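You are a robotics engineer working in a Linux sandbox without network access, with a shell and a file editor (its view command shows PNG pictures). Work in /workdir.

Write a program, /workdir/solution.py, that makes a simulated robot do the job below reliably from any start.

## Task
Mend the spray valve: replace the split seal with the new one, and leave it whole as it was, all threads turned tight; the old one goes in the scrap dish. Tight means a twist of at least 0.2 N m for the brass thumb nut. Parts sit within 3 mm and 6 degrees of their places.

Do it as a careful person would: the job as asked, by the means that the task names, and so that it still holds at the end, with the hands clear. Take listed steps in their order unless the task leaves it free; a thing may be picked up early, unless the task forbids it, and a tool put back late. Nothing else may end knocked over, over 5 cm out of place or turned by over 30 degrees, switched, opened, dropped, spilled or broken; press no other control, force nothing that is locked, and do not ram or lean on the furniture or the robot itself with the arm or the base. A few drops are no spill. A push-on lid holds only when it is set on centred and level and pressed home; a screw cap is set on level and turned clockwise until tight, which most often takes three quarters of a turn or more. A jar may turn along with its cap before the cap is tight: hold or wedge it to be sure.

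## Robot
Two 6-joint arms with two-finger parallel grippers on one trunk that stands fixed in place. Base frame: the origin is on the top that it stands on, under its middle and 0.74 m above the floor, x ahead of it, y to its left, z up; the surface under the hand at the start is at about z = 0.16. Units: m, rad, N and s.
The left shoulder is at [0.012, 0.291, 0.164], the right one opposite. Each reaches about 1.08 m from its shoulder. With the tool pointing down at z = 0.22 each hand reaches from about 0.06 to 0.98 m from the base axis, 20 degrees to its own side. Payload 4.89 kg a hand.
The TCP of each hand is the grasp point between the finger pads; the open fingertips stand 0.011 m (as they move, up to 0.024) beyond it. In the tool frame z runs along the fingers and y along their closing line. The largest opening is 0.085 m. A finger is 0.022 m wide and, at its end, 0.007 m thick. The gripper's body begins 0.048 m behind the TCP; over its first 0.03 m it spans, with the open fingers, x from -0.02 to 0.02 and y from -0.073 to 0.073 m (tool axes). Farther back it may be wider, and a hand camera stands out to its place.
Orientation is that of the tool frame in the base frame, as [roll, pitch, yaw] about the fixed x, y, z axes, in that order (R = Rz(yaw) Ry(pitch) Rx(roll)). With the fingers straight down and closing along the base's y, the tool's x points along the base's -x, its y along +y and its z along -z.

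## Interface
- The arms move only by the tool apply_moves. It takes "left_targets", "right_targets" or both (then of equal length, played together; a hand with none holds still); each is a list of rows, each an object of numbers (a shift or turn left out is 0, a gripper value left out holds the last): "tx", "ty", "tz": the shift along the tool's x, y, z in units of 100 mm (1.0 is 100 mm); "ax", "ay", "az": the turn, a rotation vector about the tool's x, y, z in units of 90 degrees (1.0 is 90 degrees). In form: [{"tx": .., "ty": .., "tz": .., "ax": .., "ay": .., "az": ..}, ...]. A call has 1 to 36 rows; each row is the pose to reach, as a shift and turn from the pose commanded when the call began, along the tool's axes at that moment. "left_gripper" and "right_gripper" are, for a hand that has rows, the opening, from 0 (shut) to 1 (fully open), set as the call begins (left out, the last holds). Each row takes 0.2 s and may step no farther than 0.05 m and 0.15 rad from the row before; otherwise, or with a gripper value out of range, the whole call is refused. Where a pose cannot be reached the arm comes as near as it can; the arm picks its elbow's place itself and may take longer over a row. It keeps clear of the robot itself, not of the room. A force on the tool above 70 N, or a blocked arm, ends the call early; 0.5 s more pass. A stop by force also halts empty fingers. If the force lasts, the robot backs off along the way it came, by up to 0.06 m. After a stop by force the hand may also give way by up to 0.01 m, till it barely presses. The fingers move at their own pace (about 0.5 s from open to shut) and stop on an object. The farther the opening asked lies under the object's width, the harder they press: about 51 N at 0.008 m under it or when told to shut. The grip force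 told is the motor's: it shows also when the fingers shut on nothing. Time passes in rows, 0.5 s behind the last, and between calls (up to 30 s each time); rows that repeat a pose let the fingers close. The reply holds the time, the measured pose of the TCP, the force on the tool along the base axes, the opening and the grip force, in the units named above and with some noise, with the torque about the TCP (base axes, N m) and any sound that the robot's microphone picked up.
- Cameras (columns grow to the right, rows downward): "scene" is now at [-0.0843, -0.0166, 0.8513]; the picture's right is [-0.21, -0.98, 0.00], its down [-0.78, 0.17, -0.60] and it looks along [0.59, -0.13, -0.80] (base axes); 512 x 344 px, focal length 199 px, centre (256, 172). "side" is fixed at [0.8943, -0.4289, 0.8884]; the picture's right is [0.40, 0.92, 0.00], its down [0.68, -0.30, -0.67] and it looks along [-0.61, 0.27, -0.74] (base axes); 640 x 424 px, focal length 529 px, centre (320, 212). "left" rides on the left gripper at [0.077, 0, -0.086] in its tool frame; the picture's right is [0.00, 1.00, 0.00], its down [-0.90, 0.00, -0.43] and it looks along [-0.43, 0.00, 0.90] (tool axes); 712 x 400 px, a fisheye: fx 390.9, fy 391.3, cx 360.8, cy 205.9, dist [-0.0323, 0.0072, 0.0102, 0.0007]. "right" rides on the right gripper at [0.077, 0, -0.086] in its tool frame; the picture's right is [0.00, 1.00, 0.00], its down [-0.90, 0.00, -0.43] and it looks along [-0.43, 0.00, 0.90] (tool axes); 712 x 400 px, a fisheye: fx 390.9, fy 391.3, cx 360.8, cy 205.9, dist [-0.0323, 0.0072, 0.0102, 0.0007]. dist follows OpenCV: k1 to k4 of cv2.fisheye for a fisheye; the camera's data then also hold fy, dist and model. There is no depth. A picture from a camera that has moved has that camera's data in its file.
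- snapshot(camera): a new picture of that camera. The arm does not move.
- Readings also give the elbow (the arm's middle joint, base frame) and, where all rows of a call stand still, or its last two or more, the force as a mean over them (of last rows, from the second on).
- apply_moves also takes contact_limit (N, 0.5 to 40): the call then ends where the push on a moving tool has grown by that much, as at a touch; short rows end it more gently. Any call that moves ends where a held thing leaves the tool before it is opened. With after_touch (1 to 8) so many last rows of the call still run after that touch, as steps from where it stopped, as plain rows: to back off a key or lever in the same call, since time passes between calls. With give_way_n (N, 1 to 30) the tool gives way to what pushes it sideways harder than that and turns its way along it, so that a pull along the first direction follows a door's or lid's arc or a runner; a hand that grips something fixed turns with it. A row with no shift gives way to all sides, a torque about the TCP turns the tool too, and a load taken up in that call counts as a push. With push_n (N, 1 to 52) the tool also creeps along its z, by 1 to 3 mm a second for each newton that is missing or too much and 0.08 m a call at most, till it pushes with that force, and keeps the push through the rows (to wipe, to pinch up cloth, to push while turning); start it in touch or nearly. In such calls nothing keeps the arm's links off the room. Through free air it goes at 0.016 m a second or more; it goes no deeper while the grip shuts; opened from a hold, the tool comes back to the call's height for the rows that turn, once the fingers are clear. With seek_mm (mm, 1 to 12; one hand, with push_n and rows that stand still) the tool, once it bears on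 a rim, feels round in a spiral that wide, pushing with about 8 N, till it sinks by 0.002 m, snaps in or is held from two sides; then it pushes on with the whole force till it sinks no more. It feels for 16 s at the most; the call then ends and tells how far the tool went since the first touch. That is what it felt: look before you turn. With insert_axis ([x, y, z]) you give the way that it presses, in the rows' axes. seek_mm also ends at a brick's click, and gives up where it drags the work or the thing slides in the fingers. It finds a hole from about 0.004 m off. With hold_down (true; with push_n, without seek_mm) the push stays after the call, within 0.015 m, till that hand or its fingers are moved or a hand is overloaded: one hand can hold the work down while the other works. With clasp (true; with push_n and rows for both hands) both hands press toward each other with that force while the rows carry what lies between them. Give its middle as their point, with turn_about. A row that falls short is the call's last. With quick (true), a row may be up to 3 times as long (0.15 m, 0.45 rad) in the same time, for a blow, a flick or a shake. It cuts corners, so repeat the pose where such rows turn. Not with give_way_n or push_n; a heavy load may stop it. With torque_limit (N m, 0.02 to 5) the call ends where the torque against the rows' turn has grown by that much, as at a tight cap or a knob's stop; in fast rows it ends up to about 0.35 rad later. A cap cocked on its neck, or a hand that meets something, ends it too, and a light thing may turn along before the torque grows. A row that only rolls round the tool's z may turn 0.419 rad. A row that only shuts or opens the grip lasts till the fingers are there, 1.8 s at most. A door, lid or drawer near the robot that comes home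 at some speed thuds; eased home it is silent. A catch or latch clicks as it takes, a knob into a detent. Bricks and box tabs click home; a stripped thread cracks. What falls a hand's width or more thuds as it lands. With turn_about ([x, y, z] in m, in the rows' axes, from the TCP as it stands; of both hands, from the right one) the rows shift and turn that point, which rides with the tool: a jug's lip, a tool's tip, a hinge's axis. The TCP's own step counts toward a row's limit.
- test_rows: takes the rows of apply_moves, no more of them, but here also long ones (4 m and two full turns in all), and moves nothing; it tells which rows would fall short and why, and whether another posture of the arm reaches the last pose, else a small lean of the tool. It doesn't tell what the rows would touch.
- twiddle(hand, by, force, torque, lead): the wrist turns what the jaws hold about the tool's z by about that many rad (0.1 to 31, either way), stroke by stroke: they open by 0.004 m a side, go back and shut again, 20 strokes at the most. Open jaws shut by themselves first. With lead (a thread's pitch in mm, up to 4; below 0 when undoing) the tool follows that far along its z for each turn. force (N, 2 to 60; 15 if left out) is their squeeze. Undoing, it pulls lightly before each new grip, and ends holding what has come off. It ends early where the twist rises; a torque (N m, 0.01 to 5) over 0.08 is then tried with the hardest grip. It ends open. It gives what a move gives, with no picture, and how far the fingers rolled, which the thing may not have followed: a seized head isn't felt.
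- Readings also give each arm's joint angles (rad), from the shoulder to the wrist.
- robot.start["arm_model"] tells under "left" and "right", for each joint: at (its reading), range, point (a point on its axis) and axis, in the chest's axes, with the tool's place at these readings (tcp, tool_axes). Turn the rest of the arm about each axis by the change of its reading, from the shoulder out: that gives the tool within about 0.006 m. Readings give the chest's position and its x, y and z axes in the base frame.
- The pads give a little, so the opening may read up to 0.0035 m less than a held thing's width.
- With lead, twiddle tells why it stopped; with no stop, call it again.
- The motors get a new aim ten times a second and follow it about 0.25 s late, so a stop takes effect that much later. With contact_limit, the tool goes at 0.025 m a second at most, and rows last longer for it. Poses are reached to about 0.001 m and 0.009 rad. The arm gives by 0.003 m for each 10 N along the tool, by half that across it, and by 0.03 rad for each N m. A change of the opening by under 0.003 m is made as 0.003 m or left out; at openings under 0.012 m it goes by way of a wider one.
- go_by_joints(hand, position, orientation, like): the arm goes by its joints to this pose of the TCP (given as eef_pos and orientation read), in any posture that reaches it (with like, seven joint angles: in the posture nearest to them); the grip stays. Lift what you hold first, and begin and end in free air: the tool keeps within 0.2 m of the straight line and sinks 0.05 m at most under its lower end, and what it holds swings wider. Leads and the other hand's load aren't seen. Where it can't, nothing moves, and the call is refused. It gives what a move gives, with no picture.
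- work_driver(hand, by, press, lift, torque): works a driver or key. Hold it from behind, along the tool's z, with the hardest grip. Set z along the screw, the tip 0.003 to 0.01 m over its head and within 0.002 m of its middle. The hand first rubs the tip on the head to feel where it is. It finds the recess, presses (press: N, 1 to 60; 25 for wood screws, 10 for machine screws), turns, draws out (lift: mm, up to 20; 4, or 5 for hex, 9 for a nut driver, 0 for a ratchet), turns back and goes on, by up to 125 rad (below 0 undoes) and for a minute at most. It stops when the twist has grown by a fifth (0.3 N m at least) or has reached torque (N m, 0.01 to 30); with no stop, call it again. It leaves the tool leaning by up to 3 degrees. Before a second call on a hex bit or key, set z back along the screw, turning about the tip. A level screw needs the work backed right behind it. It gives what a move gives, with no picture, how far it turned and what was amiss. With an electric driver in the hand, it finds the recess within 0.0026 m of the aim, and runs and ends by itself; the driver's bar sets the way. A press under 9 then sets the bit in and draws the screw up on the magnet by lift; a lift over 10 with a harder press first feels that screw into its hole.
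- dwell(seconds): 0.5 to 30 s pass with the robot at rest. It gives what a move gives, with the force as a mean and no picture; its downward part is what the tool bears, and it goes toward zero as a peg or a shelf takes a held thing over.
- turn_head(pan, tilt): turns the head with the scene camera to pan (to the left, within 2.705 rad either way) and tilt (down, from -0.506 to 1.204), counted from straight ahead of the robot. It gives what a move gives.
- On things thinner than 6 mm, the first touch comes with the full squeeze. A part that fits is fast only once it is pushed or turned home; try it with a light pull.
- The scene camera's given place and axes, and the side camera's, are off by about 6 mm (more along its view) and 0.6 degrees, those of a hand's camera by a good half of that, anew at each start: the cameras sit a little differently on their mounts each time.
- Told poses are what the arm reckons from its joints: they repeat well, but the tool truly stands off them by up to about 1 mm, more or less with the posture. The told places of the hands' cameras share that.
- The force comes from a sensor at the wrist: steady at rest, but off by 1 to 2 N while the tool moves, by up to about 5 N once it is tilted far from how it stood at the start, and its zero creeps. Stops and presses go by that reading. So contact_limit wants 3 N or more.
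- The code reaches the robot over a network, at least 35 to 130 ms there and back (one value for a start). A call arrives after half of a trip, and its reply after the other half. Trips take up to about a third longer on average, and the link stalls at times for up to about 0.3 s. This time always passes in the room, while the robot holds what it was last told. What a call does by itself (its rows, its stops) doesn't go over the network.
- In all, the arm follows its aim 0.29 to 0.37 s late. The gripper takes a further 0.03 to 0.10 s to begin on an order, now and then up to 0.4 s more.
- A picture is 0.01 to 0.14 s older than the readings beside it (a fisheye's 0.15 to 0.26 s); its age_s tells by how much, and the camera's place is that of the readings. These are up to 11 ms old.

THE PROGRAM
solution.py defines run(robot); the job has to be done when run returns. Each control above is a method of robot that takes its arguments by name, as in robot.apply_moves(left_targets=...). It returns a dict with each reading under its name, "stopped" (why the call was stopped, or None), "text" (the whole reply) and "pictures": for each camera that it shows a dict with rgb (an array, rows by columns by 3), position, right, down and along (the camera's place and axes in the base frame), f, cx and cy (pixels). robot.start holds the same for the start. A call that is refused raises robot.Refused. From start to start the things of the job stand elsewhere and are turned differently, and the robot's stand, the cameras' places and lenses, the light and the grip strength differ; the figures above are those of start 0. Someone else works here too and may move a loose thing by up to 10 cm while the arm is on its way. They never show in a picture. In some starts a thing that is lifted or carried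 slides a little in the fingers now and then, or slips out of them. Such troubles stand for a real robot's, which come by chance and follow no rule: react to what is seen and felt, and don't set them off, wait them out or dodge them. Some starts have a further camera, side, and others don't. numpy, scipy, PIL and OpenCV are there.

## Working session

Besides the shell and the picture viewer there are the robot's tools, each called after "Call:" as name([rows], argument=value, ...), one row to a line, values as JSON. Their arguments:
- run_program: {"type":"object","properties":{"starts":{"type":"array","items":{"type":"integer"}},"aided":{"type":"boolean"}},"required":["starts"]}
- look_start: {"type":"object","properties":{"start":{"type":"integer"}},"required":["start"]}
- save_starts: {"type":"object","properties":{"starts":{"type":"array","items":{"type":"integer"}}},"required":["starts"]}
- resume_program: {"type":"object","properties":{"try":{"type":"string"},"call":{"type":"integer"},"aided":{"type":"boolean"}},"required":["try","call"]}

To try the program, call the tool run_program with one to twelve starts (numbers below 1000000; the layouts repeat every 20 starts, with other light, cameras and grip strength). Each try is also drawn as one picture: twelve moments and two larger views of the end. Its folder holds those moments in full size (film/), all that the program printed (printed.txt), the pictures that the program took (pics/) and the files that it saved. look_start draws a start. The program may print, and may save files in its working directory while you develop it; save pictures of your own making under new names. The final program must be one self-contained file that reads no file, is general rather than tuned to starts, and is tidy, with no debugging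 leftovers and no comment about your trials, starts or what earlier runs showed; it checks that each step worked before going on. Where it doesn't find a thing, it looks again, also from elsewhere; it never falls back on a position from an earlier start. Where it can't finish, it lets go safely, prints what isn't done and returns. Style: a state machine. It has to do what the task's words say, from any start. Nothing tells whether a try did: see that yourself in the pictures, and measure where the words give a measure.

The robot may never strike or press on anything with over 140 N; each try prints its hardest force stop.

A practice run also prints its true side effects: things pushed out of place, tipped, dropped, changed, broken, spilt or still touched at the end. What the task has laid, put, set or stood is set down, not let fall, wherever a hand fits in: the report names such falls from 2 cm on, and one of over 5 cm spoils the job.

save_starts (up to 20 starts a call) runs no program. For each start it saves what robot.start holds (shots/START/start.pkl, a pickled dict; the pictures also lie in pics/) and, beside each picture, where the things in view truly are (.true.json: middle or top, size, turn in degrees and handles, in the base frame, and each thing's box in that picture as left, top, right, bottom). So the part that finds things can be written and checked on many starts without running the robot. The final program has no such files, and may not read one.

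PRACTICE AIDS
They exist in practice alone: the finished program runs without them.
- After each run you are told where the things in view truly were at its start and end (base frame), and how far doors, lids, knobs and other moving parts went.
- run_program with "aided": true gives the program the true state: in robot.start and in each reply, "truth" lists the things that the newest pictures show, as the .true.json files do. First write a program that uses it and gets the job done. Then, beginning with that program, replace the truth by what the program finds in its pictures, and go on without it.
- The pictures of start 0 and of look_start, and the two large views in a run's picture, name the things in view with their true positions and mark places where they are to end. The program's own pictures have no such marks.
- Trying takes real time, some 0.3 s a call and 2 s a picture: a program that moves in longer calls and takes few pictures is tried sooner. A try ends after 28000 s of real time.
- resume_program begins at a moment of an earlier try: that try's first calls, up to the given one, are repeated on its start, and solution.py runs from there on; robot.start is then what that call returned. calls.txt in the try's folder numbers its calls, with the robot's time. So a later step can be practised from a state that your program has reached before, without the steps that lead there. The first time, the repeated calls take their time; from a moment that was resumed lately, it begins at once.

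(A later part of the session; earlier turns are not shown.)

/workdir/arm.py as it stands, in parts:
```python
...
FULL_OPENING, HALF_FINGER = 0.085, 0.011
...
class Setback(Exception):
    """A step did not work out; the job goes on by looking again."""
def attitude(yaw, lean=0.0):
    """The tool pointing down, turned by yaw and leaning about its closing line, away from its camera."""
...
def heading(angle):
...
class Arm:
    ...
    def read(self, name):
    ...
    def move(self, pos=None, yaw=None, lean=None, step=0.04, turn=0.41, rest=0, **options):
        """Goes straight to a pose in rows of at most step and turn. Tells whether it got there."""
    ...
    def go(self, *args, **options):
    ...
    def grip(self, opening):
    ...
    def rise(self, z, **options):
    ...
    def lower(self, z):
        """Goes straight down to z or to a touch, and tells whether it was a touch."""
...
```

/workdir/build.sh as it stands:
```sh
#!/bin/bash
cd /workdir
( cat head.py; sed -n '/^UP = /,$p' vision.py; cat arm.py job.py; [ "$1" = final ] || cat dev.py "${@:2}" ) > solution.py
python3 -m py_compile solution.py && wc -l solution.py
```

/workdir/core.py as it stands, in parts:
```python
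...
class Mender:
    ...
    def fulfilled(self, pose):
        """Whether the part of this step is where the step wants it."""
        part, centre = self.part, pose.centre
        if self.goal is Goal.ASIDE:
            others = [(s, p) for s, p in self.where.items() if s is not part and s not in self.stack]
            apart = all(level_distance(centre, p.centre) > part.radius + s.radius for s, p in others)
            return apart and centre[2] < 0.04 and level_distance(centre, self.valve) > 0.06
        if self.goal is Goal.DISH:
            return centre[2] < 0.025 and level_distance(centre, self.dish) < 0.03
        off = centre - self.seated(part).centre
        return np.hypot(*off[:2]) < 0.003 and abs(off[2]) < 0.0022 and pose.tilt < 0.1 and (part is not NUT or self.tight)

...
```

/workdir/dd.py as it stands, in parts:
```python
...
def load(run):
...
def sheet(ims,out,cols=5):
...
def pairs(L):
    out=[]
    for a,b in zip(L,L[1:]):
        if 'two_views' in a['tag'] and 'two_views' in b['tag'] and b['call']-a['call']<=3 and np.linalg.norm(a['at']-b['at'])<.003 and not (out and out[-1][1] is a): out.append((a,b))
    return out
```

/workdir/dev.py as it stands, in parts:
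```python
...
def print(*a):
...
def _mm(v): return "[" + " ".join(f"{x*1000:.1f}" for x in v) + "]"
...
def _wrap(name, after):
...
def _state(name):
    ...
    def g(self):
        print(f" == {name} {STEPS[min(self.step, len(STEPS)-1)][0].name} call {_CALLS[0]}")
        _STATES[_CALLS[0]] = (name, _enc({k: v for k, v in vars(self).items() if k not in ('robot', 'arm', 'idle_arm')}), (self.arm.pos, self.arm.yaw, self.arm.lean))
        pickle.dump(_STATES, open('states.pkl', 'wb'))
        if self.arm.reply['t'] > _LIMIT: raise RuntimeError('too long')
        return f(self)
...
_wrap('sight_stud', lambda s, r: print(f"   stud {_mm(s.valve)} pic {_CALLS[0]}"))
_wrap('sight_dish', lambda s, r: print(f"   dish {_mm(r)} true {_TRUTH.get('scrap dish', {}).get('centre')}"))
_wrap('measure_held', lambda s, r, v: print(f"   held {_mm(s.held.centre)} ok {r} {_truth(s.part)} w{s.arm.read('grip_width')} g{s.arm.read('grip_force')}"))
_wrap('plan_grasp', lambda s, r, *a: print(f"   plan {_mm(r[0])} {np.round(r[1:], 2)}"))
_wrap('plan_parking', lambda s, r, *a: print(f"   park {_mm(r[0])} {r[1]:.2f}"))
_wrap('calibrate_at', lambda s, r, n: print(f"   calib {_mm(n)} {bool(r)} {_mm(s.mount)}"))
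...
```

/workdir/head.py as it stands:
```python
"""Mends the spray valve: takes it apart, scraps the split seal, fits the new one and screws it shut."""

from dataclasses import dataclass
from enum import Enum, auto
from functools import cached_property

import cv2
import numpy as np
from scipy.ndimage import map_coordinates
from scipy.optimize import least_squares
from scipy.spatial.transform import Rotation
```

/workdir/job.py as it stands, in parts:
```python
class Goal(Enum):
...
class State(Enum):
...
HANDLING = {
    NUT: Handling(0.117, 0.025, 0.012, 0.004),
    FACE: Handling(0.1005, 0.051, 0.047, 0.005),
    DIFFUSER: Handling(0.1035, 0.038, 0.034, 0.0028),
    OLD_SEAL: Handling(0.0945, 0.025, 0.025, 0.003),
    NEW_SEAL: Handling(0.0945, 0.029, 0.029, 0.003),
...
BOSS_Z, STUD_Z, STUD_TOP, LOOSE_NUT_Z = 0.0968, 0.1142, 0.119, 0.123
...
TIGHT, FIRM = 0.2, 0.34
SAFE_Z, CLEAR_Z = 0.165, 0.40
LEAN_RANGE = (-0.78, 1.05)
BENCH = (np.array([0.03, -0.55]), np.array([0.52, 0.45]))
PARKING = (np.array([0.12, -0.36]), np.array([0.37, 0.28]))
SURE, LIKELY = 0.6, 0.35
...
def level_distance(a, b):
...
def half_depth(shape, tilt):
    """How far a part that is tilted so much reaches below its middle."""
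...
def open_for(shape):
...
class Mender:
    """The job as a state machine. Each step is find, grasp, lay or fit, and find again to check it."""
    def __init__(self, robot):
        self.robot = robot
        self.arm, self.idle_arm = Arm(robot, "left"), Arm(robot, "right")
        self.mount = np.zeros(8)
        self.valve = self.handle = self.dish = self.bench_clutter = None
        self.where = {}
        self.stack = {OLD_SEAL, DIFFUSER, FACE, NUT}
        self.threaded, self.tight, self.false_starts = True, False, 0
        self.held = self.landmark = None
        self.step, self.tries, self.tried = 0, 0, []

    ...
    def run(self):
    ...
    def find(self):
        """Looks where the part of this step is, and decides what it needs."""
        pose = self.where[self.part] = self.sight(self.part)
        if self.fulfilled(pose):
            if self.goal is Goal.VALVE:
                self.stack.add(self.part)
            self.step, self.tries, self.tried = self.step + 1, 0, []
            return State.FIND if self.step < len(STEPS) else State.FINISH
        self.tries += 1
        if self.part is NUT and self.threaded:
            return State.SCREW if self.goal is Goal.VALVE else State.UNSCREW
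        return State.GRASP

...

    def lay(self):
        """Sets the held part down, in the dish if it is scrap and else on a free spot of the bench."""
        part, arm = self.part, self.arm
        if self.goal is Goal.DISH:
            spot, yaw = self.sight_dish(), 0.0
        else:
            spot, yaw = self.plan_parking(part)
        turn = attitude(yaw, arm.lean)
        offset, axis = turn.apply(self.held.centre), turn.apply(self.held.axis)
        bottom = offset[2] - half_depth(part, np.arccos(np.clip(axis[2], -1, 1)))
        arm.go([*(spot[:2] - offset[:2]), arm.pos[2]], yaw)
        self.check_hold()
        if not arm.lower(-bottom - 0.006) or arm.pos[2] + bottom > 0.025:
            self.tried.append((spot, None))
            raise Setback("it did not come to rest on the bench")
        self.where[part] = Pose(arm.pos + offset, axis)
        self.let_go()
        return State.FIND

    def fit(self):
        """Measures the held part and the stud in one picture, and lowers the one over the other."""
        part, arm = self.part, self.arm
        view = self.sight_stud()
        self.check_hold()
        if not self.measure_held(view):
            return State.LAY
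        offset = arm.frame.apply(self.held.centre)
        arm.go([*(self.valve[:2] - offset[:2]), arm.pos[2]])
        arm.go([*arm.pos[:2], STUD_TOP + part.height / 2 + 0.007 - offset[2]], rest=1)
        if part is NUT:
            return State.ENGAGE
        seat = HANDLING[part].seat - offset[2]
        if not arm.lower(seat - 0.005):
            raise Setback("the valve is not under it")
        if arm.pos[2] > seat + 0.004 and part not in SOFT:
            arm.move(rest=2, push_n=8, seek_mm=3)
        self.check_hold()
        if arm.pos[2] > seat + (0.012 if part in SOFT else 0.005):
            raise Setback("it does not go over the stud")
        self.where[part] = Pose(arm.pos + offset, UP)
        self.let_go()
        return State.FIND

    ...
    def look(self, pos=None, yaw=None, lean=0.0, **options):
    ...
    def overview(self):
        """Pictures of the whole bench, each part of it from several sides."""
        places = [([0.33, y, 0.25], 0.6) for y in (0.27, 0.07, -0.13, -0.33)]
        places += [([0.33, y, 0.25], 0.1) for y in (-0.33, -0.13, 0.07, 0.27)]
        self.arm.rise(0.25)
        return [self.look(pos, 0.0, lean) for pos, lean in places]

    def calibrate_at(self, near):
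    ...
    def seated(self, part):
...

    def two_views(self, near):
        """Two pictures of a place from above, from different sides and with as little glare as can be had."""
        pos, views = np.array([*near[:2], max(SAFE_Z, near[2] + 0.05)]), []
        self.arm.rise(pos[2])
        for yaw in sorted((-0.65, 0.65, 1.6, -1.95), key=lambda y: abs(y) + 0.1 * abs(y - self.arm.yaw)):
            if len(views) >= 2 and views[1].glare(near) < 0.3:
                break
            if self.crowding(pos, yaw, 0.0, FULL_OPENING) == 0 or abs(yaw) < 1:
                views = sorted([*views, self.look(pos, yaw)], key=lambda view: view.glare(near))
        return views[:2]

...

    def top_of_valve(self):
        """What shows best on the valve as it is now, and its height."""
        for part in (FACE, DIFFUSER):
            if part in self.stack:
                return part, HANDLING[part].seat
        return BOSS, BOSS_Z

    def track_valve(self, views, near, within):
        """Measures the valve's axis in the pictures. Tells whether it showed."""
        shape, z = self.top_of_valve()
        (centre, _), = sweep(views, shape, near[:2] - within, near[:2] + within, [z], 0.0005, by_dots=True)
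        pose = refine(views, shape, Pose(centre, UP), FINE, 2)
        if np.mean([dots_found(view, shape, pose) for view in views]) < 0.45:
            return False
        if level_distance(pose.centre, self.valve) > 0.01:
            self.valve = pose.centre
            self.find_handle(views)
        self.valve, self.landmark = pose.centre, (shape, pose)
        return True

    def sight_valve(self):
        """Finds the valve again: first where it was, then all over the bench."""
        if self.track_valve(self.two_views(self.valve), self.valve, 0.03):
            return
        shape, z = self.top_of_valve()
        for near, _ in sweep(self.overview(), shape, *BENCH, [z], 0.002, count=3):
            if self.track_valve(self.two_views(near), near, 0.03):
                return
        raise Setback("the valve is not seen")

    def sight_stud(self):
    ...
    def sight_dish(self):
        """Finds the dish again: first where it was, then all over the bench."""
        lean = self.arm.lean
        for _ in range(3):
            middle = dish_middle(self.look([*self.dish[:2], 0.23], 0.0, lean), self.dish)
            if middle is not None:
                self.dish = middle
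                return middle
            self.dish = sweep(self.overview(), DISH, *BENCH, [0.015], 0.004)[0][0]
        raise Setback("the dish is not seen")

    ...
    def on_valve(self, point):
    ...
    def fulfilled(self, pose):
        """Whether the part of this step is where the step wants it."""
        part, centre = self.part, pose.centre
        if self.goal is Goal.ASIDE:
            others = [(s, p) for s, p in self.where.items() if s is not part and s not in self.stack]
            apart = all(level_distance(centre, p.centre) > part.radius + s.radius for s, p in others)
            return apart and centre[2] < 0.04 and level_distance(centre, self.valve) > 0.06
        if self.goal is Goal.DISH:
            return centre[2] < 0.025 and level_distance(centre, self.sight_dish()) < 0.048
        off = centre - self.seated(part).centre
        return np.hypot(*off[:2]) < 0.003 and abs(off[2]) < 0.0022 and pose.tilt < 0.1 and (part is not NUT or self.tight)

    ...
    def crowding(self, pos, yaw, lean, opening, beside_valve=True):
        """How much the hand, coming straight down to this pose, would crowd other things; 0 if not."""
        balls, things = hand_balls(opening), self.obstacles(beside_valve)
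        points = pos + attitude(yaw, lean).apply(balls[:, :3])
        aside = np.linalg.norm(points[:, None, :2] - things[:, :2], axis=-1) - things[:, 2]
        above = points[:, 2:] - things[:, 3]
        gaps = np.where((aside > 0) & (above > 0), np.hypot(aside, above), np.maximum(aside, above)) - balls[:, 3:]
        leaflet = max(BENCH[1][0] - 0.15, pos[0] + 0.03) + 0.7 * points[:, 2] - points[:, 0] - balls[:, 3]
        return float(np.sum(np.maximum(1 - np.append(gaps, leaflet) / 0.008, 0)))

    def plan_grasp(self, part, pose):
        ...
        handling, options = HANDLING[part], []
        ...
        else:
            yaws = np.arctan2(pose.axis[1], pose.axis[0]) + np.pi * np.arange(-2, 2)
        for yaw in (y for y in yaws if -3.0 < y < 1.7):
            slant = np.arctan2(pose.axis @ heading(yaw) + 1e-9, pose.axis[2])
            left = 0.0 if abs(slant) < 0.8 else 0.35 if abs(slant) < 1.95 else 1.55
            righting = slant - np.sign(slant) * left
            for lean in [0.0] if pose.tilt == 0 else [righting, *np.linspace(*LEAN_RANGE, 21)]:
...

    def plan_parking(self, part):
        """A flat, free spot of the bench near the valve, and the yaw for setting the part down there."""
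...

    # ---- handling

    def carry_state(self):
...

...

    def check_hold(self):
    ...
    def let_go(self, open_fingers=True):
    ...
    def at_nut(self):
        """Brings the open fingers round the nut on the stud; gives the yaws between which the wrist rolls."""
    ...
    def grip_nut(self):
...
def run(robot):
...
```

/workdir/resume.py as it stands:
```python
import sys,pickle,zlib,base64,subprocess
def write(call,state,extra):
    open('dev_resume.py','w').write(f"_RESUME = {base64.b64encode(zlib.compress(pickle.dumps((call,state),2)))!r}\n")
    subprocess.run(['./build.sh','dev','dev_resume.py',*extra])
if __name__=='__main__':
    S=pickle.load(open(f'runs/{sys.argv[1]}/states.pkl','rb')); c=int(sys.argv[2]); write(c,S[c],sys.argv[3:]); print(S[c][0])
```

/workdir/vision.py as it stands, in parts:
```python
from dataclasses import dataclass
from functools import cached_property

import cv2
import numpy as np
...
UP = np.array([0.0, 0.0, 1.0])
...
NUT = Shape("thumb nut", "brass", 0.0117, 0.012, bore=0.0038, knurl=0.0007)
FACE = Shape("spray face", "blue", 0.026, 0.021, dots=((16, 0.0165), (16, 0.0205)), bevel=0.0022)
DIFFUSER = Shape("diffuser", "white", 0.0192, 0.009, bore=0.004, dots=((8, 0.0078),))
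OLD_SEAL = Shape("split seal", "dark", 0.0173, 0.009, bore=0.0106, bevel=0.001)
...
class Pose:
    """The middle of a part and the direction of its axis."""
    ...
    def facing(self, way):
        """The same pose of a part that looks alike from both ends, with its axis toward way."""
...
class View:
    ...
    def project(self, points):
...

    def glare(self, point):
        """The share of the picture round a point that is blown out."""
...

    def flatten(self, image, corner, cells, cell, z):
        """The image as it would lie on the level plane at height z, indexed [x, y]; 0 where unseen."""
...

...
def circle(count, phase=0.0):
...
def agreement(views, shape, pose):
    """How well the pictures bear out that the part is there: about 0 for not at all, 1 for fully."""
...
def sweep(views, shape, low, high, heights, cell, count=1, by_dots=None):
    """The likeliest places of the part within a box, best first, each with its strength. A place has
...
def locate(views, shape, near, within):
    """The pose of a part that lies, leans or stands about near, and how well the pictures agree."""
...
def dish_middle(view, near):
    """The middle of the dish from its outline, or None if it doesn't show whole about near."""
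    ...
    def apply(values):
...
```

View /workdir/v/a.png

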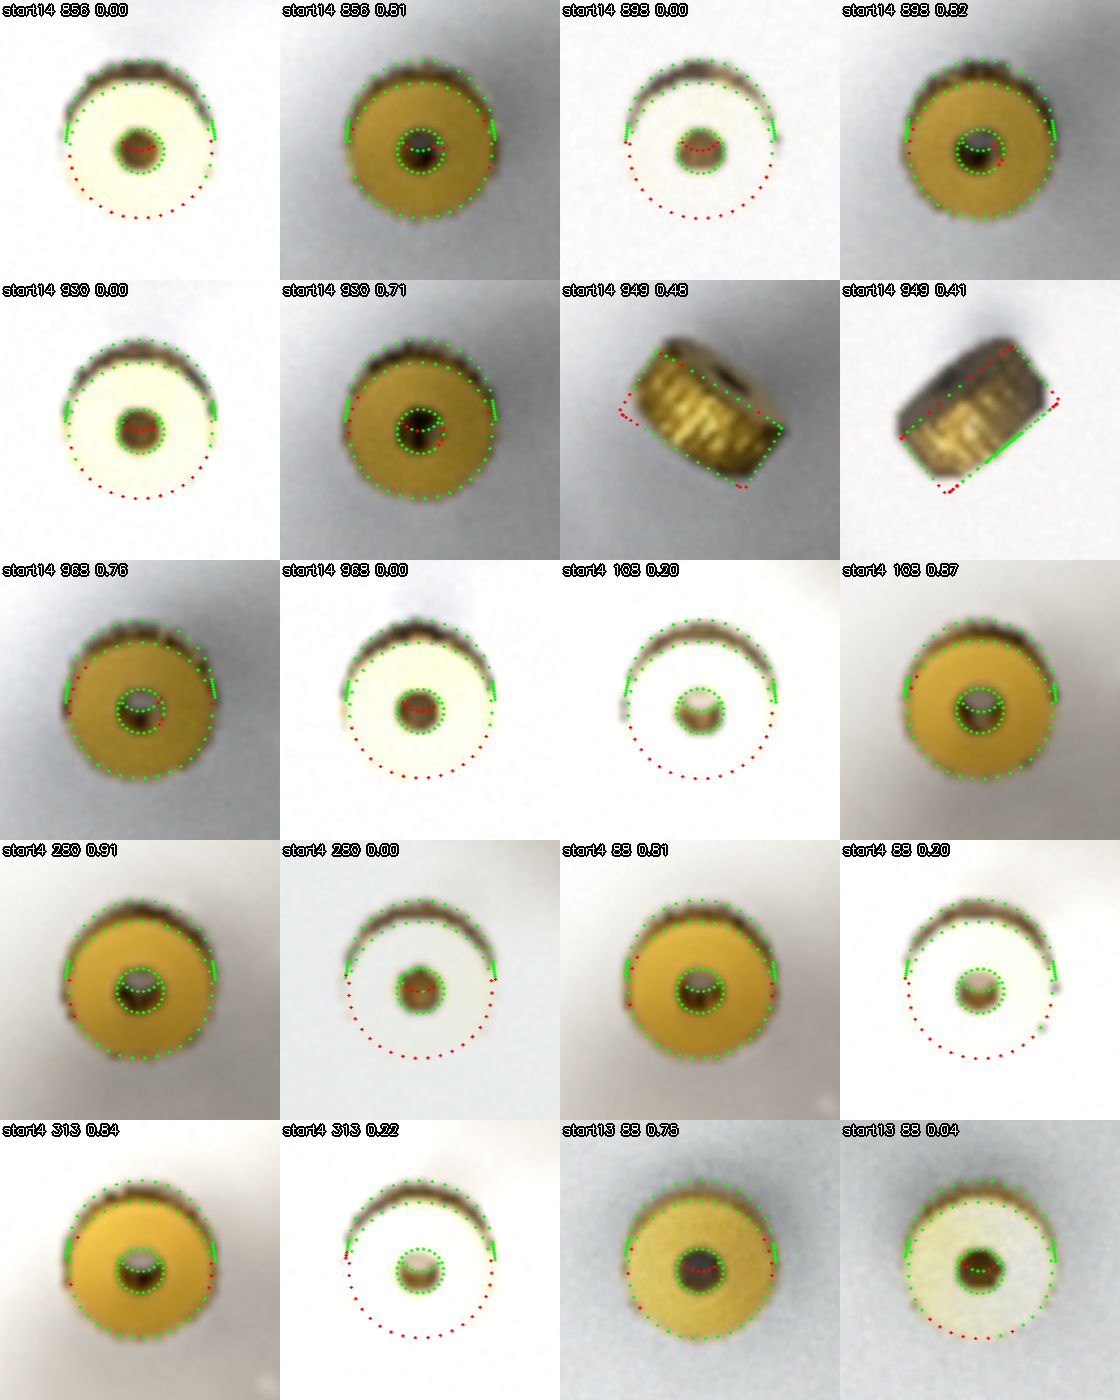

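```bash
cd /workdir && python3 - <<'EOF'
s=open('vision.py').read()
a=s.index('    def glare(self, point):'); b=s.index('    def flatten(')
s=s[:a]+s[b:]
open('vision.py','w').write(s)
s=open('job.py').read()
def rep(a,b):
    global s
    assert s.count(a)==1,(s.count(a),a)
    s=s.replace(a,b)
a=s.index('    def two_views(self, near):'); b=s.index('    def top_of_valve(self):')
s=s[:a]+'''    def view_pairs(self, shape, near):
        """Looks down on a place from one side after another, since glare may hide a part from any of
        them. After each look it gives the two pictures that show the most of the part."""
        pos, views = np.array([min(near[0], LEAFLET_X + 0.04), near[1], max(SAFE_Z, near[2] + 0.05)]), {}
        self.arm.rise(pos[2])
        for yaw in sorted((-0.65, 0.65, 1.6, -1.95), key=lambda y: abs(y) + 0.1 * abs(y - self.arm.yaw)):
            if abs(yaw) < 1 or self.crowding(pos, yaw, 0.0, FULL_OPENING) == 0:
                view = self.look(pos, yaw)
                views[view] = sweep([view], shape, near[:2] - 0.02, near[:2] + 0.02, [near[2]], 0.001)[0][1]
                if len(views) > 1:
                    yield sorted(views, key=views.get)[-2:]

    def examine(self, shape, near):
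        """The pose of a part that should be near a place, and how well the pictures bear it out."""
        pose, mark = Pose(near, UP), 0.0
        with suppress(Setback):
            for views in self.view_pairs(shape, near):
                pose, mark = max((pose, mark), locate(views, shape, near, 0.02), key=lambda found: found[1])
                if mark < 0.1 or min(agreement([view], shape, pose) for view in views) > 0.4:
                    break
        return pose.facing(pose.axis if shape is FACE else self.where[NUT].axis if shape is NUT else UP), mark

    def sight(self, part):
        """Finds a part: first where it was last, then all over the bench."""
        self.arm.grip(open_for(part))
        if part in self.stack:
            self.sight_valve()
            return self.seated(part)
        last = self.where[part].centre
        best = self.examine(part, last)
        sure = best[1] >= SURE or best[1] >= LIKELY and level_distance(best[0].centre, last) < 0.005
        if not sure and part is OLD_SEAL and self.on_valve(last) and self.landmark:
            self.sight_valve()
            return self.seated(part)
        if not sure:
            views = self.overview()
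            places = sweep(views, part, *BENCH, part.height / 2 + np.array([0, 0.004, 0.008]), 0.002, count=3)
            for place, _ in places + sweep(views, part, *BENCH, [HANDLING[part].seat], 0.002):
                best = max(best, self.examine(part, place), key=lambda found: found[1])
                if best[1] >= SURE:
                    break
        if best[1] < LIKELY:
            raise Setback("it is not seen")
        self.landmark = (part, best[0])
        return best[0]

'''+s[b:]
rep('''        if self.track_valve(self.two_views(self.valve), self.valve, 0.03):
            return
        shape, z = self.top_of_valve()
        for near, _ in sweep(self.overview(), shape, *BENCH, [z], 0.002, count=3):
            if self.track_valve(self.two_views(near), near, 0.03):
                return
        raise Setback("the valve is not seen")
''','''        shape, z = self.top_of_valve()

        def shows_at(near):
            return any(self.track_valve(views, near, 0.03) for views in self.view_pairs(shape, near))

        if not shows_at(np.array([*self.valve[:2], z])):
            if not any(shows_at(near) for near, _ in sweep(self.overview(), shape, *BENCH, [z], 0.002, count=3)):
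                raise Setback("the valve is not seen")
''')
rep('''        """Pictures of the whole bench, each part of it from several sides."""
        places = [([0.33, y, 0.25], 0.6) for y in (0.27, 0.07, -0.13, -0.33)]
        places += [([0.33, y, 0.25], 0.1) for y in (-0.33, -0.13, 0.07, 0.27)]
        self.arm.rise(0.25)
        return [self.look(pos, 0.0, lean) for pos, lean in places]
''','''        """Pictures of the whole bench, each part of it from several sides, and each time from other places."""
        shift, z = next(self.vantages)
        row = [[0.33, y + shift, z] for y in (0.27, 0.07, -0.13, -0.33)]
        self.arm.rise(z)
        return [self.look(pos, 0.0, 0.6) for pos in row] + [self.look(pos, 0.0, 0.1) for pos in row[::-1]]
''')
rep('''        self.mount = np.zeros(8)
        self.valve = self.handle''','''        self.mount, self.vantages = np.zeros(8), cycle(((0.0, 0.25), (0.07, 0.22), (0.035, 0.19)))
        self.valve = self.handle''')
rep('''max(BENCH[1][0] - 0.15, pos[0] + 0.03)''','''max(LEAFLET_X, pos[0] + 0.03)''')
rep('''PARKING = (''','''LEAFLET_X = 0.37
PARKING = (''')
rep('''        pose = self.where[self.part] = self.sight(self.part)
''','''        if self.goal is Goal.DISH:
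            self.sight_dish()
        pose = self.where[self.part] = self.sight(self.part)
''')
rep('level_distance(centre, self.sight_dish())','level_distance(centre, self.dish)')
rep('''        lean = self.arm.lean
        for _ in range(3):
            middle = dish_middle(self.look([*self.dish[:2], 0.23], 0.0, lean), self.dish)
            if middle is not None:
                self.dish = middle
                return middle
''','''        self.arm.grip(FULL_OPENING)
        for _ in range(3):
            middle = dish_middle(self.look([min(self.dish[0], LEAFLET_X + 0.04), self.dish[1], 0.23], 0.0), self.dish)
            if middle is not None:
                self.dish = middle
                return
''')
a=s.index('    def lay(self):'); b=s.index('    def fit(self):')
s=s[:a]+'''    def lay(self):
        """Sets the held part down: on a free spot of the bench, or, coming in low over its rim, in the dish."""
        part, arm = self.part, self.arm
        spot, yaw = self.plan_way_into_dish() if self.goal is Goal.DISH else self.plan_parking(part)
        turn = attitude(yaw, arm.lean)
        offset, axis = turn.apply(self.held.centre), turn.apply(self.held.axis)
        bottom = offset[2] - half_depth(part, np.arccos(np.clip(axis[2], -1, 1)))
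        arm.go([*(spot[:2] - offset[:2]), arm.pos[2]], yaw)
        if self.goal is Goal.DISH and not arm.lower(OVER_RIM_Z - bottom):
            arm.go([*(self.dish[:2] - offset[:2]), arm.pos[2]], step=0.02)
        self.check_hold()
        if not arm.lower(-bottom - 0.006) or arm.pos[2] + bottom > 0.022:
            self.tried.append((spot, None))
            raise Setback("it did not come to rest on the bench")
        self.where[part] = Pose(arm.pos + offset, axis)
        self.let_go()
        return State.FIND

'''+s[b:]
rep('''        arm.go([*(self.valve[:2] - offset[:2]), arm.pos[2]])
        arm.go([*arm.pos[:2], STUD_TOP + part.height / 2 + 0.007 - offset[2]], rest=1)
''','''        arm.go([*self.valve[:2], STUD_TOP + part.height / 2 + 0.007] - offset, step=0.015, rest=1)
''')
rep('SAFE_Z, CLEAR_Z = 0.165, 0.40','OVER_RIM_Z, SAFE_Z, CLEAR_Z = 0.034, 0.165, 0.40')
rep('''    # ---- handling
''','''    def plan_way_into_dish(self):
        """A free spot beside the dish from which to carry the held part in, and the yaw for it."""
        options = []
        for way, yaw in product(circle(24), (-0.8, 0.0, 0.8)):
            spot, offset = self.dish + 0.115 * way, attitude(yaw, self.arm.lean).apply(self.held.centre)
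            path = np.linspace(spot, self.dish, 4) + (OVER_RIM_Z + self.part.height / 2) * UP - offset
            cost = sum(self.crowding(pos, yaw, self.arm.lean, open_for(self.part)) for pos in path)
            cost += sum(level_distance(place, spot) < 0.05 for place, _ in self.tried)
            options.append((cost + 10 * level_distance(spot, self.arm.pos) + 0.1 * abs(yaw), spot, yaw))
        return min(options, key=lambda option: option[0])[1:]

    # ---- handling
''')
rep('''        else:
            yaws = np.arctan2(pose.axis[1], pose.axis[0]) + np.pi * np.arange(-2, 2)
''','''        else:
            yaws = np.arctan2(pose.axis[1], pose.axis[0]) + np.pi * np.arange(-2, 2)
            if abs(pose.axis[2]) < 0.4:
                pose = Pose(pose.centre, heading(yaws[0]))
''')
open('job.py','w').write(s)
s=open('head.py').read()
s=s.replace('from dataclasses','from contextlib import suppress\nfrom dataclasses').replace('import cached_property\n','import cached_property\nfrom itertools import cycle, product\n')
open('head.py','w').write(s)
s=open('dev.py').read()
s=s.replace("not in ('robot', 'arm', 'idle_arm')","not in ('robot', 'arm', 'idle_arm', 'vantages')").replace('dish {_mm(r)}','dish {_mm(s.dish)}')
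s=s.replace("_wrap('plan_parking'","_wrap('plan_way_into_dish', lambda s, r, *a: print(f\"   way {_mm(r[0])} {r[1]:.2f}\"))\n_wrap('plan_parking'")
open('dev.py','w').write(s)
s=open('dd.py').read()
s=s.replace("if 'two_views' in a['tag'] and 'two_views' in b['tag']","if {'two_views','view_pairs'}&set(a['tag']) and {'two_views','view_pairs'}&set(b['tag'])")
open('dd.py','w').write(s)
EOF
./build.sh dev
```

```text
1275 solution.py
```

```bash
cd /workdir && python3 - <<'EOF'
s=open('job.py').read()
def rep(a,b):
    global s
    assert s.count(a)==1,(s.count(a),a)
    s=s.replace(a,b)
rep('''        self.arm.grip(FULL_OPENING)
        for _ in range(3):''','''        for _ in range(3):''')
rep('if mark < 0.1 or min(agreement','if min(agreement')
rep('''        arm.go([*(spot[:2] - offset[:2]), arm.pos[2]], yaw)
        if self.goal is Goal.DISH and not arm.lower(OVER_RIM_Z - bottom):
            arm.go(''','''        arm.go([*(spot[:2] - offset[:2]), arm.pos[2]], yaw)
        self.tried.append((spot, None))
        if self.goal is Goal.DISH:
            if arm.lower(OVER_RIM_Z - bottom):
                raise Setback("something is in the way beside the dish")
            arm.go(''')
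rep('''            self.tried.append((spot, None))
            raise Setback("it did not come to rest on the bench")''','''            raise Setback("it did not come to rest")''')
open('job.py','w').write(s)
EOF
cat > hook.py <<'EOF'
_LIMIT = 2000
def _undo_test(m, n=50):
    arm = m.arm; m.step = 7; m.stack.discard(NUT)
    first, last = m.at_nut()
    arm.go(yaw=first + 1, rest=2); zero = arm.read("wrist_torque")[2]; m.grip_nut(); T = []
    for _ in range(n):
        arm.go(yaw=arm.yaw + 0.04, rest=1); T.append(arm.read("wrist_torque")[2] - zero)
    print(" undo", np.round(T, 2)); m.let_go()
def _HOOK(m):
    done = set(); lying = [True]
    def dropper(name, parts):
        f = getattr(Mender, name)
        def g(self):
            if self.part in parts and self.part not in done:
                done.add(self.part); arm = self.arm
                arm.go(lean=parts[self.part])
                arm.move(opening=0.07, rest=3); arm.go(lean=0.0)
                print(" DROPPED", self.part.name)
                raise Setback("dropped on purpose")
            return f(self)
        setattr(Mender, name, g)
    dropper('fit', {DIFFUSER: -0.6})
    ex = Mender.examine
    def examine(self, shape, near):
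        pose, mark = ex(self, shape, near)
        if shape is FACE and lying[0]:
            if pose.tilt > 3: lying[0] = False; print(" now truly upside down")
            else: pose = Pose(pose.centre, -pose.axis)
        return pose, mark
    Mender.examine = examine
    m.run()
    _undo_test(m)
EOF
python3 resume.py 017_start14 142 hook.py
```

```text
1309 solution.py
find
```

Call:
resume_program(try="017_start14", call=142, aided=true)

```text
start 14: the program ran to its end; ended at 2074 s after 1112 calls; force stops 0; side effects: none; picture: runs/020_start14/film.png
truly, at the start (base frame, m): clamped spray valve middle [0.261, -0.046, 0.059], turned -68.0 degrees; new seal middle [0.289, -0.286, 0.013], turned 138.0 degrees; spray face middle [0.281, -0.097, 0.1], turned -68.0 degrees; brass thumb nut middle [0.281, -0.097, 0.117], turned -68.0 degrees; spv scrap top [0.37, 0.144, 0.004], turned -88.0 degrees; spray valve leaflet middle [0.566, -0.024, 0.133], turned -84.0 degrees; spares board middle [0.321, -0.258, 0.004], turned -87.0 degrees; scrap dish middle [0.37, 0.144, 0.013], turned -88.0 degrees; green t-shirt middle [0.392, -0.777, 0.044], its own corners (two of the hem, then the upper outer ends) [[0.297, -0.787, 0.005], [0.402, -0.758, 0.002], [0.312, -0.907, 0.012], [0.322, -0.717, 0.001]], the middle of its top edge [0.503, -0.81, 0.005], 12% lying open
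truly, at the end (base frame, m): clamped spray valve middle [0.261, -0.046, 0.059], turned -68.0 degrees; new seal middle [0.281, -0.097, 0.095], turned 142.0 degrees; diffuser middle [0.2, 0.318, 0.019], turned 102.0 degrees; spray face middle [0.35, -0.239, 0.018], turned -68.0 degrees; brass thumb nut middle [0.201, -0.181, 0.006], turned 144.0 degrees; split seal middle [0.369, 0.145, 0.009], turned -71.0 degrees; spv scrap top [0.371, 0.144, 0.004], turned -88.0 degrees; spares board middle [0.321, -0.258, 0.004], turned -87.0 degrees; scrap dish middle [0.371, 0.144, 0.013], turned -88.0 degrees; spray valve leaflet middle [0.566, -0.024, 0.133], turned -84.0 degrees
Traceback (most recent call last):
  File "solution.py", line 1273, in run
    (_HOOK or Mender.run)(m)
    ~~~~~~~~~~~~~~~~~~~~~^^^
  File "solution.py", line 1308, in _HOOK
    m.run()
    ~~~~~^^
  File "solution.py", line 676, in run
    self.finish()
    ~~~~~~~~~~~^^
  File "solution.py", line 1230, in g
    if self.arm.reply['t'] > _LIMIT: raise RuntimeError('too long')
                                     ^^^^^^^^^^^^^^^^^^^^^^^^^^^^^^
RuntimeError: too long

fit (diffuser): dropped on purpose | find (diffuser): it is not seen | find (diffuser): it is not seen | find (diffuser): it is not seen | find (diffuser): it is not seen | find (diffuser): it is not seen | find (diffuser): it is not seen | find (diffuser): it is not seen | find (diffuser): it is not seen | find (diffuser): it is not seen | find (diffuser): the pose is out of reach | find (diffuser): it is not seen | find (diffuser): it is not seen | find (diffuser): it is not seen | find (diffuser): it is not seen | find (diffuser): it is not seen | find (diffuser): it is not seen | find (diffuser): it is not seen | find (diffuser): it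 is not seen | Traceback (most recent call last):
  File "solution.py", line 1273, in run
```

```bash
cd /workdir; cat runs/020_start14/log.txt | cut -c1-200 | sed -n '1,95p'; cat > t_a.py <<'EOF'
from dd import *
L=load('020_start14')
ims=[]
P=np.array([.2,.318,.019]); k=0
for l in L:
    if 'overview' in l['tag'][:3]:
        k+=1
        if k in (1,2,8,9,10,17):
          v=view(l); p=v.project(P); print(l['call'],l['at'],p.round(),l['truth'].get('diffuser'))
          im=cv2.imread(l['file']); cv2.circle(im,tuple(p.astype(int)),40,(0,0,255),1); ims.append(im)
sheet(ims[:8],'v/a.png',2)
EOF
python3 t_a.py
```

```text
230.6  == find split seal call 142
234.7    dish [368.0 144.0 0.0] true [0.37, 0.144, 0.013]
241.1    track True [280.4 -96.6 96.8]
241.1  == grasp split seal call 150
241.1    plan [280.4 -96.6 115.7] [ 0.  0. -0.]
243.8       153 [280.2 -96.5 116.0] F[-0.2, -0.5, 1.2] T0.02 w0.0516 g0.0 q0.934  
247.7    close boss [-1.4 -0.3 2.0] mark 0.83
247.7    close boss [-1.4 -0.3 2.0] mark 0.83
249.5       157 [280.1 -96.1 151.2] F[-0.4, -0.4, 0.2] T0.01 w0.0244 g6.3 q0.934  
252.3  == lay split seal call 158
252.3    way [338.2 32.9 0.0] 0.00
253.8       160 [337.6 33.4 60.7] F[-0.6, -0.6, 0.9] T0.03 w0.0244 g6.1 q0.67  
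260.5       162 [367.8 144.7 31.6] F[-0.1, -0.5, 0.6] T0.01 w0.024 g5.9 q0.405 8 (left hand): the force on the too 
265.3  == find split seal call 164
266.8    dish [369.3 143.8 0.0] true [0.37, 0.144, 0.013]
272.5    examine [367.9 144.5 9.8] -> [367.7 144.6 8.8] t0 mark 0.81 true [369.0 145.0 9.0] t0 pic 172
272.5  == find new seal call 172
279.9    examine [288.0 -286.0 12.5] -> [288.4 -286.0 11.9] t0 mark 0.89 true [289.0 -286.0 13.0] t0 pic 178
279.9  == grasp new seal call 178
279.9    plan [288.4 -286.0 32.8] [ 0.  0. -0.]
283.1       181 [286.0 -285.6 31.5] F[-0.7, -0.2, 0.7] T0.01 w0.052 g0.0 q1.07  
290.4    close new seal [0.6 -0.0 0.2] mark 0.75
290.4    close new seal [0.6 -0.0 0.2] mark 0.75
291.6       185 [286.0 -285.9 67.1] F[-0.4, -0.7, 0.4] T0.01 w0.0296 g2.3 q1.07  
295.1  == fit new seal call 186
297.1    track True [280.3 -96.5 96.8]
297.1    stud [280.3 -96.5 96.8] pic 188
297.1    held [-3.5 -0.6 20.4] ok True true [318.0 -97.0 145.0] t0 w0.0296 g1.9
298.7       190 [275.9 -95.9 118.8] F[-0.8, -1.0, 0.8] T0.01 w0.0335 g19.3 q0.923 9 (left hand): the force on the too 
303.6  == find new seal call 192
309.2    examine [279.4 -96.5 98.4] -> [280.1 -96.6 94.0] t0 mark 0.63 true [281.0 -97.0 95.0] t0 pic 198
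309.2  == find diffuser call 198
318.0    examine [250.9 109.1 4.6] -> [250.8 109.1 4.2] t0 mark 0.95 true [252.0 109.0 5.0] t0 pic 204
318.0  == grasp diffuser call 204
318.0    plan [250.8 109.1 24.5] [ 0.  0. -0.]
321.4       207 [250.1 109.3 24.6] F[-0.5, -0.7, 1.1] T0.02 w0.0555 g0.0 q0.649  
329.1    close diffuser [0.2 -0.0 0.4] mark 0.80
329.1    close diffuser [0.2 -0.0 0.4] mark 0.80
330.3       211 [250.3 109.6 59.5] F[-0.6, -1.0, 0.4] T0.0 w0.0372 g18.5 q0.648  
335.4       214 [250.4 108.9 165.3] F[-1.2, -0.7, 0.4] T0.05 w0.0704 g0.1 q0.876  {'heard': 'thud'}
338.7  DROPPED diffuser
338.7 fit (diffuser): dropped on purpose
338.7  == recover diffuser call 215
339.6  == find diffuser call 216
352.0    examine [250.8 109.1 4.5] -> [250.8 109.1 4.5] t0 mark 0.00 true [200.0 318.0 19.0] t90 pic 226
381.2    examine [203.0 297.0 4.5] -> [197.1 307.2 13.2] t0 mark 0.22 true [200.0 318.0 19.0] t90 pic 248
398.5    examine [230.0 -32.0 8.5] -> [209.3 -44.1 3.8] t0 mark 0.17 true [200.0 318.0 19.0] t90 pic 257
416.7    examine [183.0 39.0 4.5] -> [182.4 38.4 10.2] t0 mark 0.16 true [200.0 318.0 19.0] t90 pic 266
434.9    examine [268.0 -77.0 103.5] -> [252.3 -57.4 115.3] t0 mark 0.14 true [200.0 318.0 19.0] t90 pic 275
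434.9 find (diffuser): it is not seen
434.9  == recover diffuser call 275
439.2  == find diffuser call 277
452.7    examine [250.8 109.1 4.5] -> [250.8 109.1 4.5] t0 mark 0.00 true [200.0 318.0 19.0] t90 pic 287
481.1    examine [203.0 297.0 4.5] -> [194.2 307.6 20.6] t45 mark 0.28 true [200.0 318.0 19.0] t90 pic 309
498.9    examine [457.0 159.0 12.5] -> [456.4 162.2 8.4] t0 mark 0.24 true [200.0 318.0 19.0] t90 pic 318
517.6    examine [223.0 -18.0 8.5] -> [227.9 -23.8 8.5] t38 mark 0.28 true [200.0 318.0 19.0] t90 pic 327
536.4    examine [242.0 9.0 103.5] -> [242.8 9.5 103.6] t0 mark 0.11 true [200.0 318.0 19.0] t90 pic 336
536.4 find (diffuser): it is not seen
536.4  == recover diffuser call 336
541.0  == find diffuser call 338
554.6    examine [250.8 109.1 4.5] -> [250.8 109.1 4.5] t0 mark 0.00 true [200.0 318.0 19.0] t90 pic 348
581.6    examine [203.0 309.0 8.5] -> [203.0 309.0 8.5] t0 mark 0.00 true [200.0 318.0 19.0] t90 pic 367
596.5    examine [448.0 171.0 12.5] -> [456.2 160.1 15.9] t0 mark 0.20 true [200.0 318.0 19.0] t90 pic 376
615.4    examine [219.0 2.0 4.5] -> [225.2 -10.0 8.6] t0 mark 0.16 true [200.0 318.0 19.0] t90 pic 385
634.7    examine [250.0 -76.0 103.5] -> [249.1 -57.1 110.6] t0 mark 0.19 true [200.0 318.0 19.0] t90 pic 394
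634.7 find (diffuser): it is not seen
634.7  == recover diffuser call 394
639.0  == find diffuser call 396
652.5    examine [250.8 109.1 4.5] -> [250.8 109.1 4.5] t0 mark 0.00 true [200.0 318.0 19.0] t90 pic 406
691.6    examine [229.0 -30.0 12.5] -> [227.6 -32.0 16.8] t0 mark 0.15 true [200.0 318.0 19.0] t90 pic 432
700.0    examine [204.0 292.0 12.5] -> [197.5 308.1 11.5] t0 mark 0.17 true [200.0 318.0 19.0] t90 pic 437
718.0    examine [186.0 41.0 8.5] -> [180.2 27.2 3.2] t41 mark 0.22 true [200.0 318.0 19.0] t90 pic 446
736.8    examine [237.0 -1.0 103.5] -> [236.9 -7.0 97.4] t0 mark 0.11 true [200.0 318.0 19.0] t90 pic 455
736.8 find (diffuser): it is not seen
736.8  == recover diffuser call 455
741.2  == find diffuser call 457
754.2    examine [250.8 109.1 4.5] -> [250.8 109.1 4.5] t0 mark 0.00 true [200.0 318.0 19.0] t90 pic 467
783.7    examine [203.0 297.0 4.5] -> [190.6 305.2 15.6] t0 mark 0.17 true [200.0 318.0 19.0] t90 pic 489
802.1    examine [225.0 45.0 12.5] -> [236.1 49.3 2.6] t0 mark 0.18 true [200.0 318.0 19.0] t90 pic 498
820.9    examine [307.0 -136.0 8.5] -> [310.5 -123.8 24.1] t0 mark 0.15 true [200.0 318.0 19.0] t90 pic 507
839.7    examine [235.0 16.0 103.5] -> [236.1 -4.3 86.2] t33 mark 0.16 true [200.0 318.0 19.0] t90 pic 516
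839.7 find (diffuser): it is not seen
839.7  == recover diffuser call 516
844.3  == find diffuser call 518
858.0    examine [250.8 109.1 4.5] -> [250.8 109.1 4.5] t0 mark 0.00 true [200.0 318.0 19.0] t90 pic 528
887.4    examine [205.0 309.0 8.5] -> [206.4 305.0 3.0] t0 mark 0.17 true [200.0 318.0 19.0] t90 pic 550
906.5    examine [326.0 -185.0 8.5] -> [324.9 -186.6 3.5] t0 mark 0.12 true [200.0 318.0 19.0] t90 pic 559
925.6    examine [465.0 161.0 4.5] -> [460.3 158.8 8.0] t0 mark 0.19 true [200.0 318.0 19.0] t90 pic 568
944.1    examine [250.0 -77.0 103.5] -> [251.2 -59.9 113.9] t34 mark 0.25 true [200.0 318.0 19.0] t90 pic 577
944.1 find (diffuser): it is not seen
944.1  == recover diffuser call 577
948.6  == find diffuser call 579
962.3    examine [250.8 109.1 4.5] -> [250.8 109.1 4.5] t0 mark 0.00 true [200.0 318.0 19.0] t90 pic 589
991.4    examine [204.0 306.0 12.5] -> [205.4 304.8 6.8] t0 mark 0.17 true [200.0 318.0 19.0] t90 pic 611
1009.4    examine [230.0 -30.0 12.5] -> [228.5 -23.0 13.5] t42 mark 0.22 true [200.0 318.0 19.0] t90 pic 620Traceback (most recent call last):
  File "/workdir/t_a.py", line 2, in <module>
    L=load('020_start14')
  File "/workdir/dd.py", line 8, in load
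    assert len(L)==len(fs),(len(L),len(fs))
           ^^^^^^^^^^^^^^^
AssertionError: (453, 454)
```

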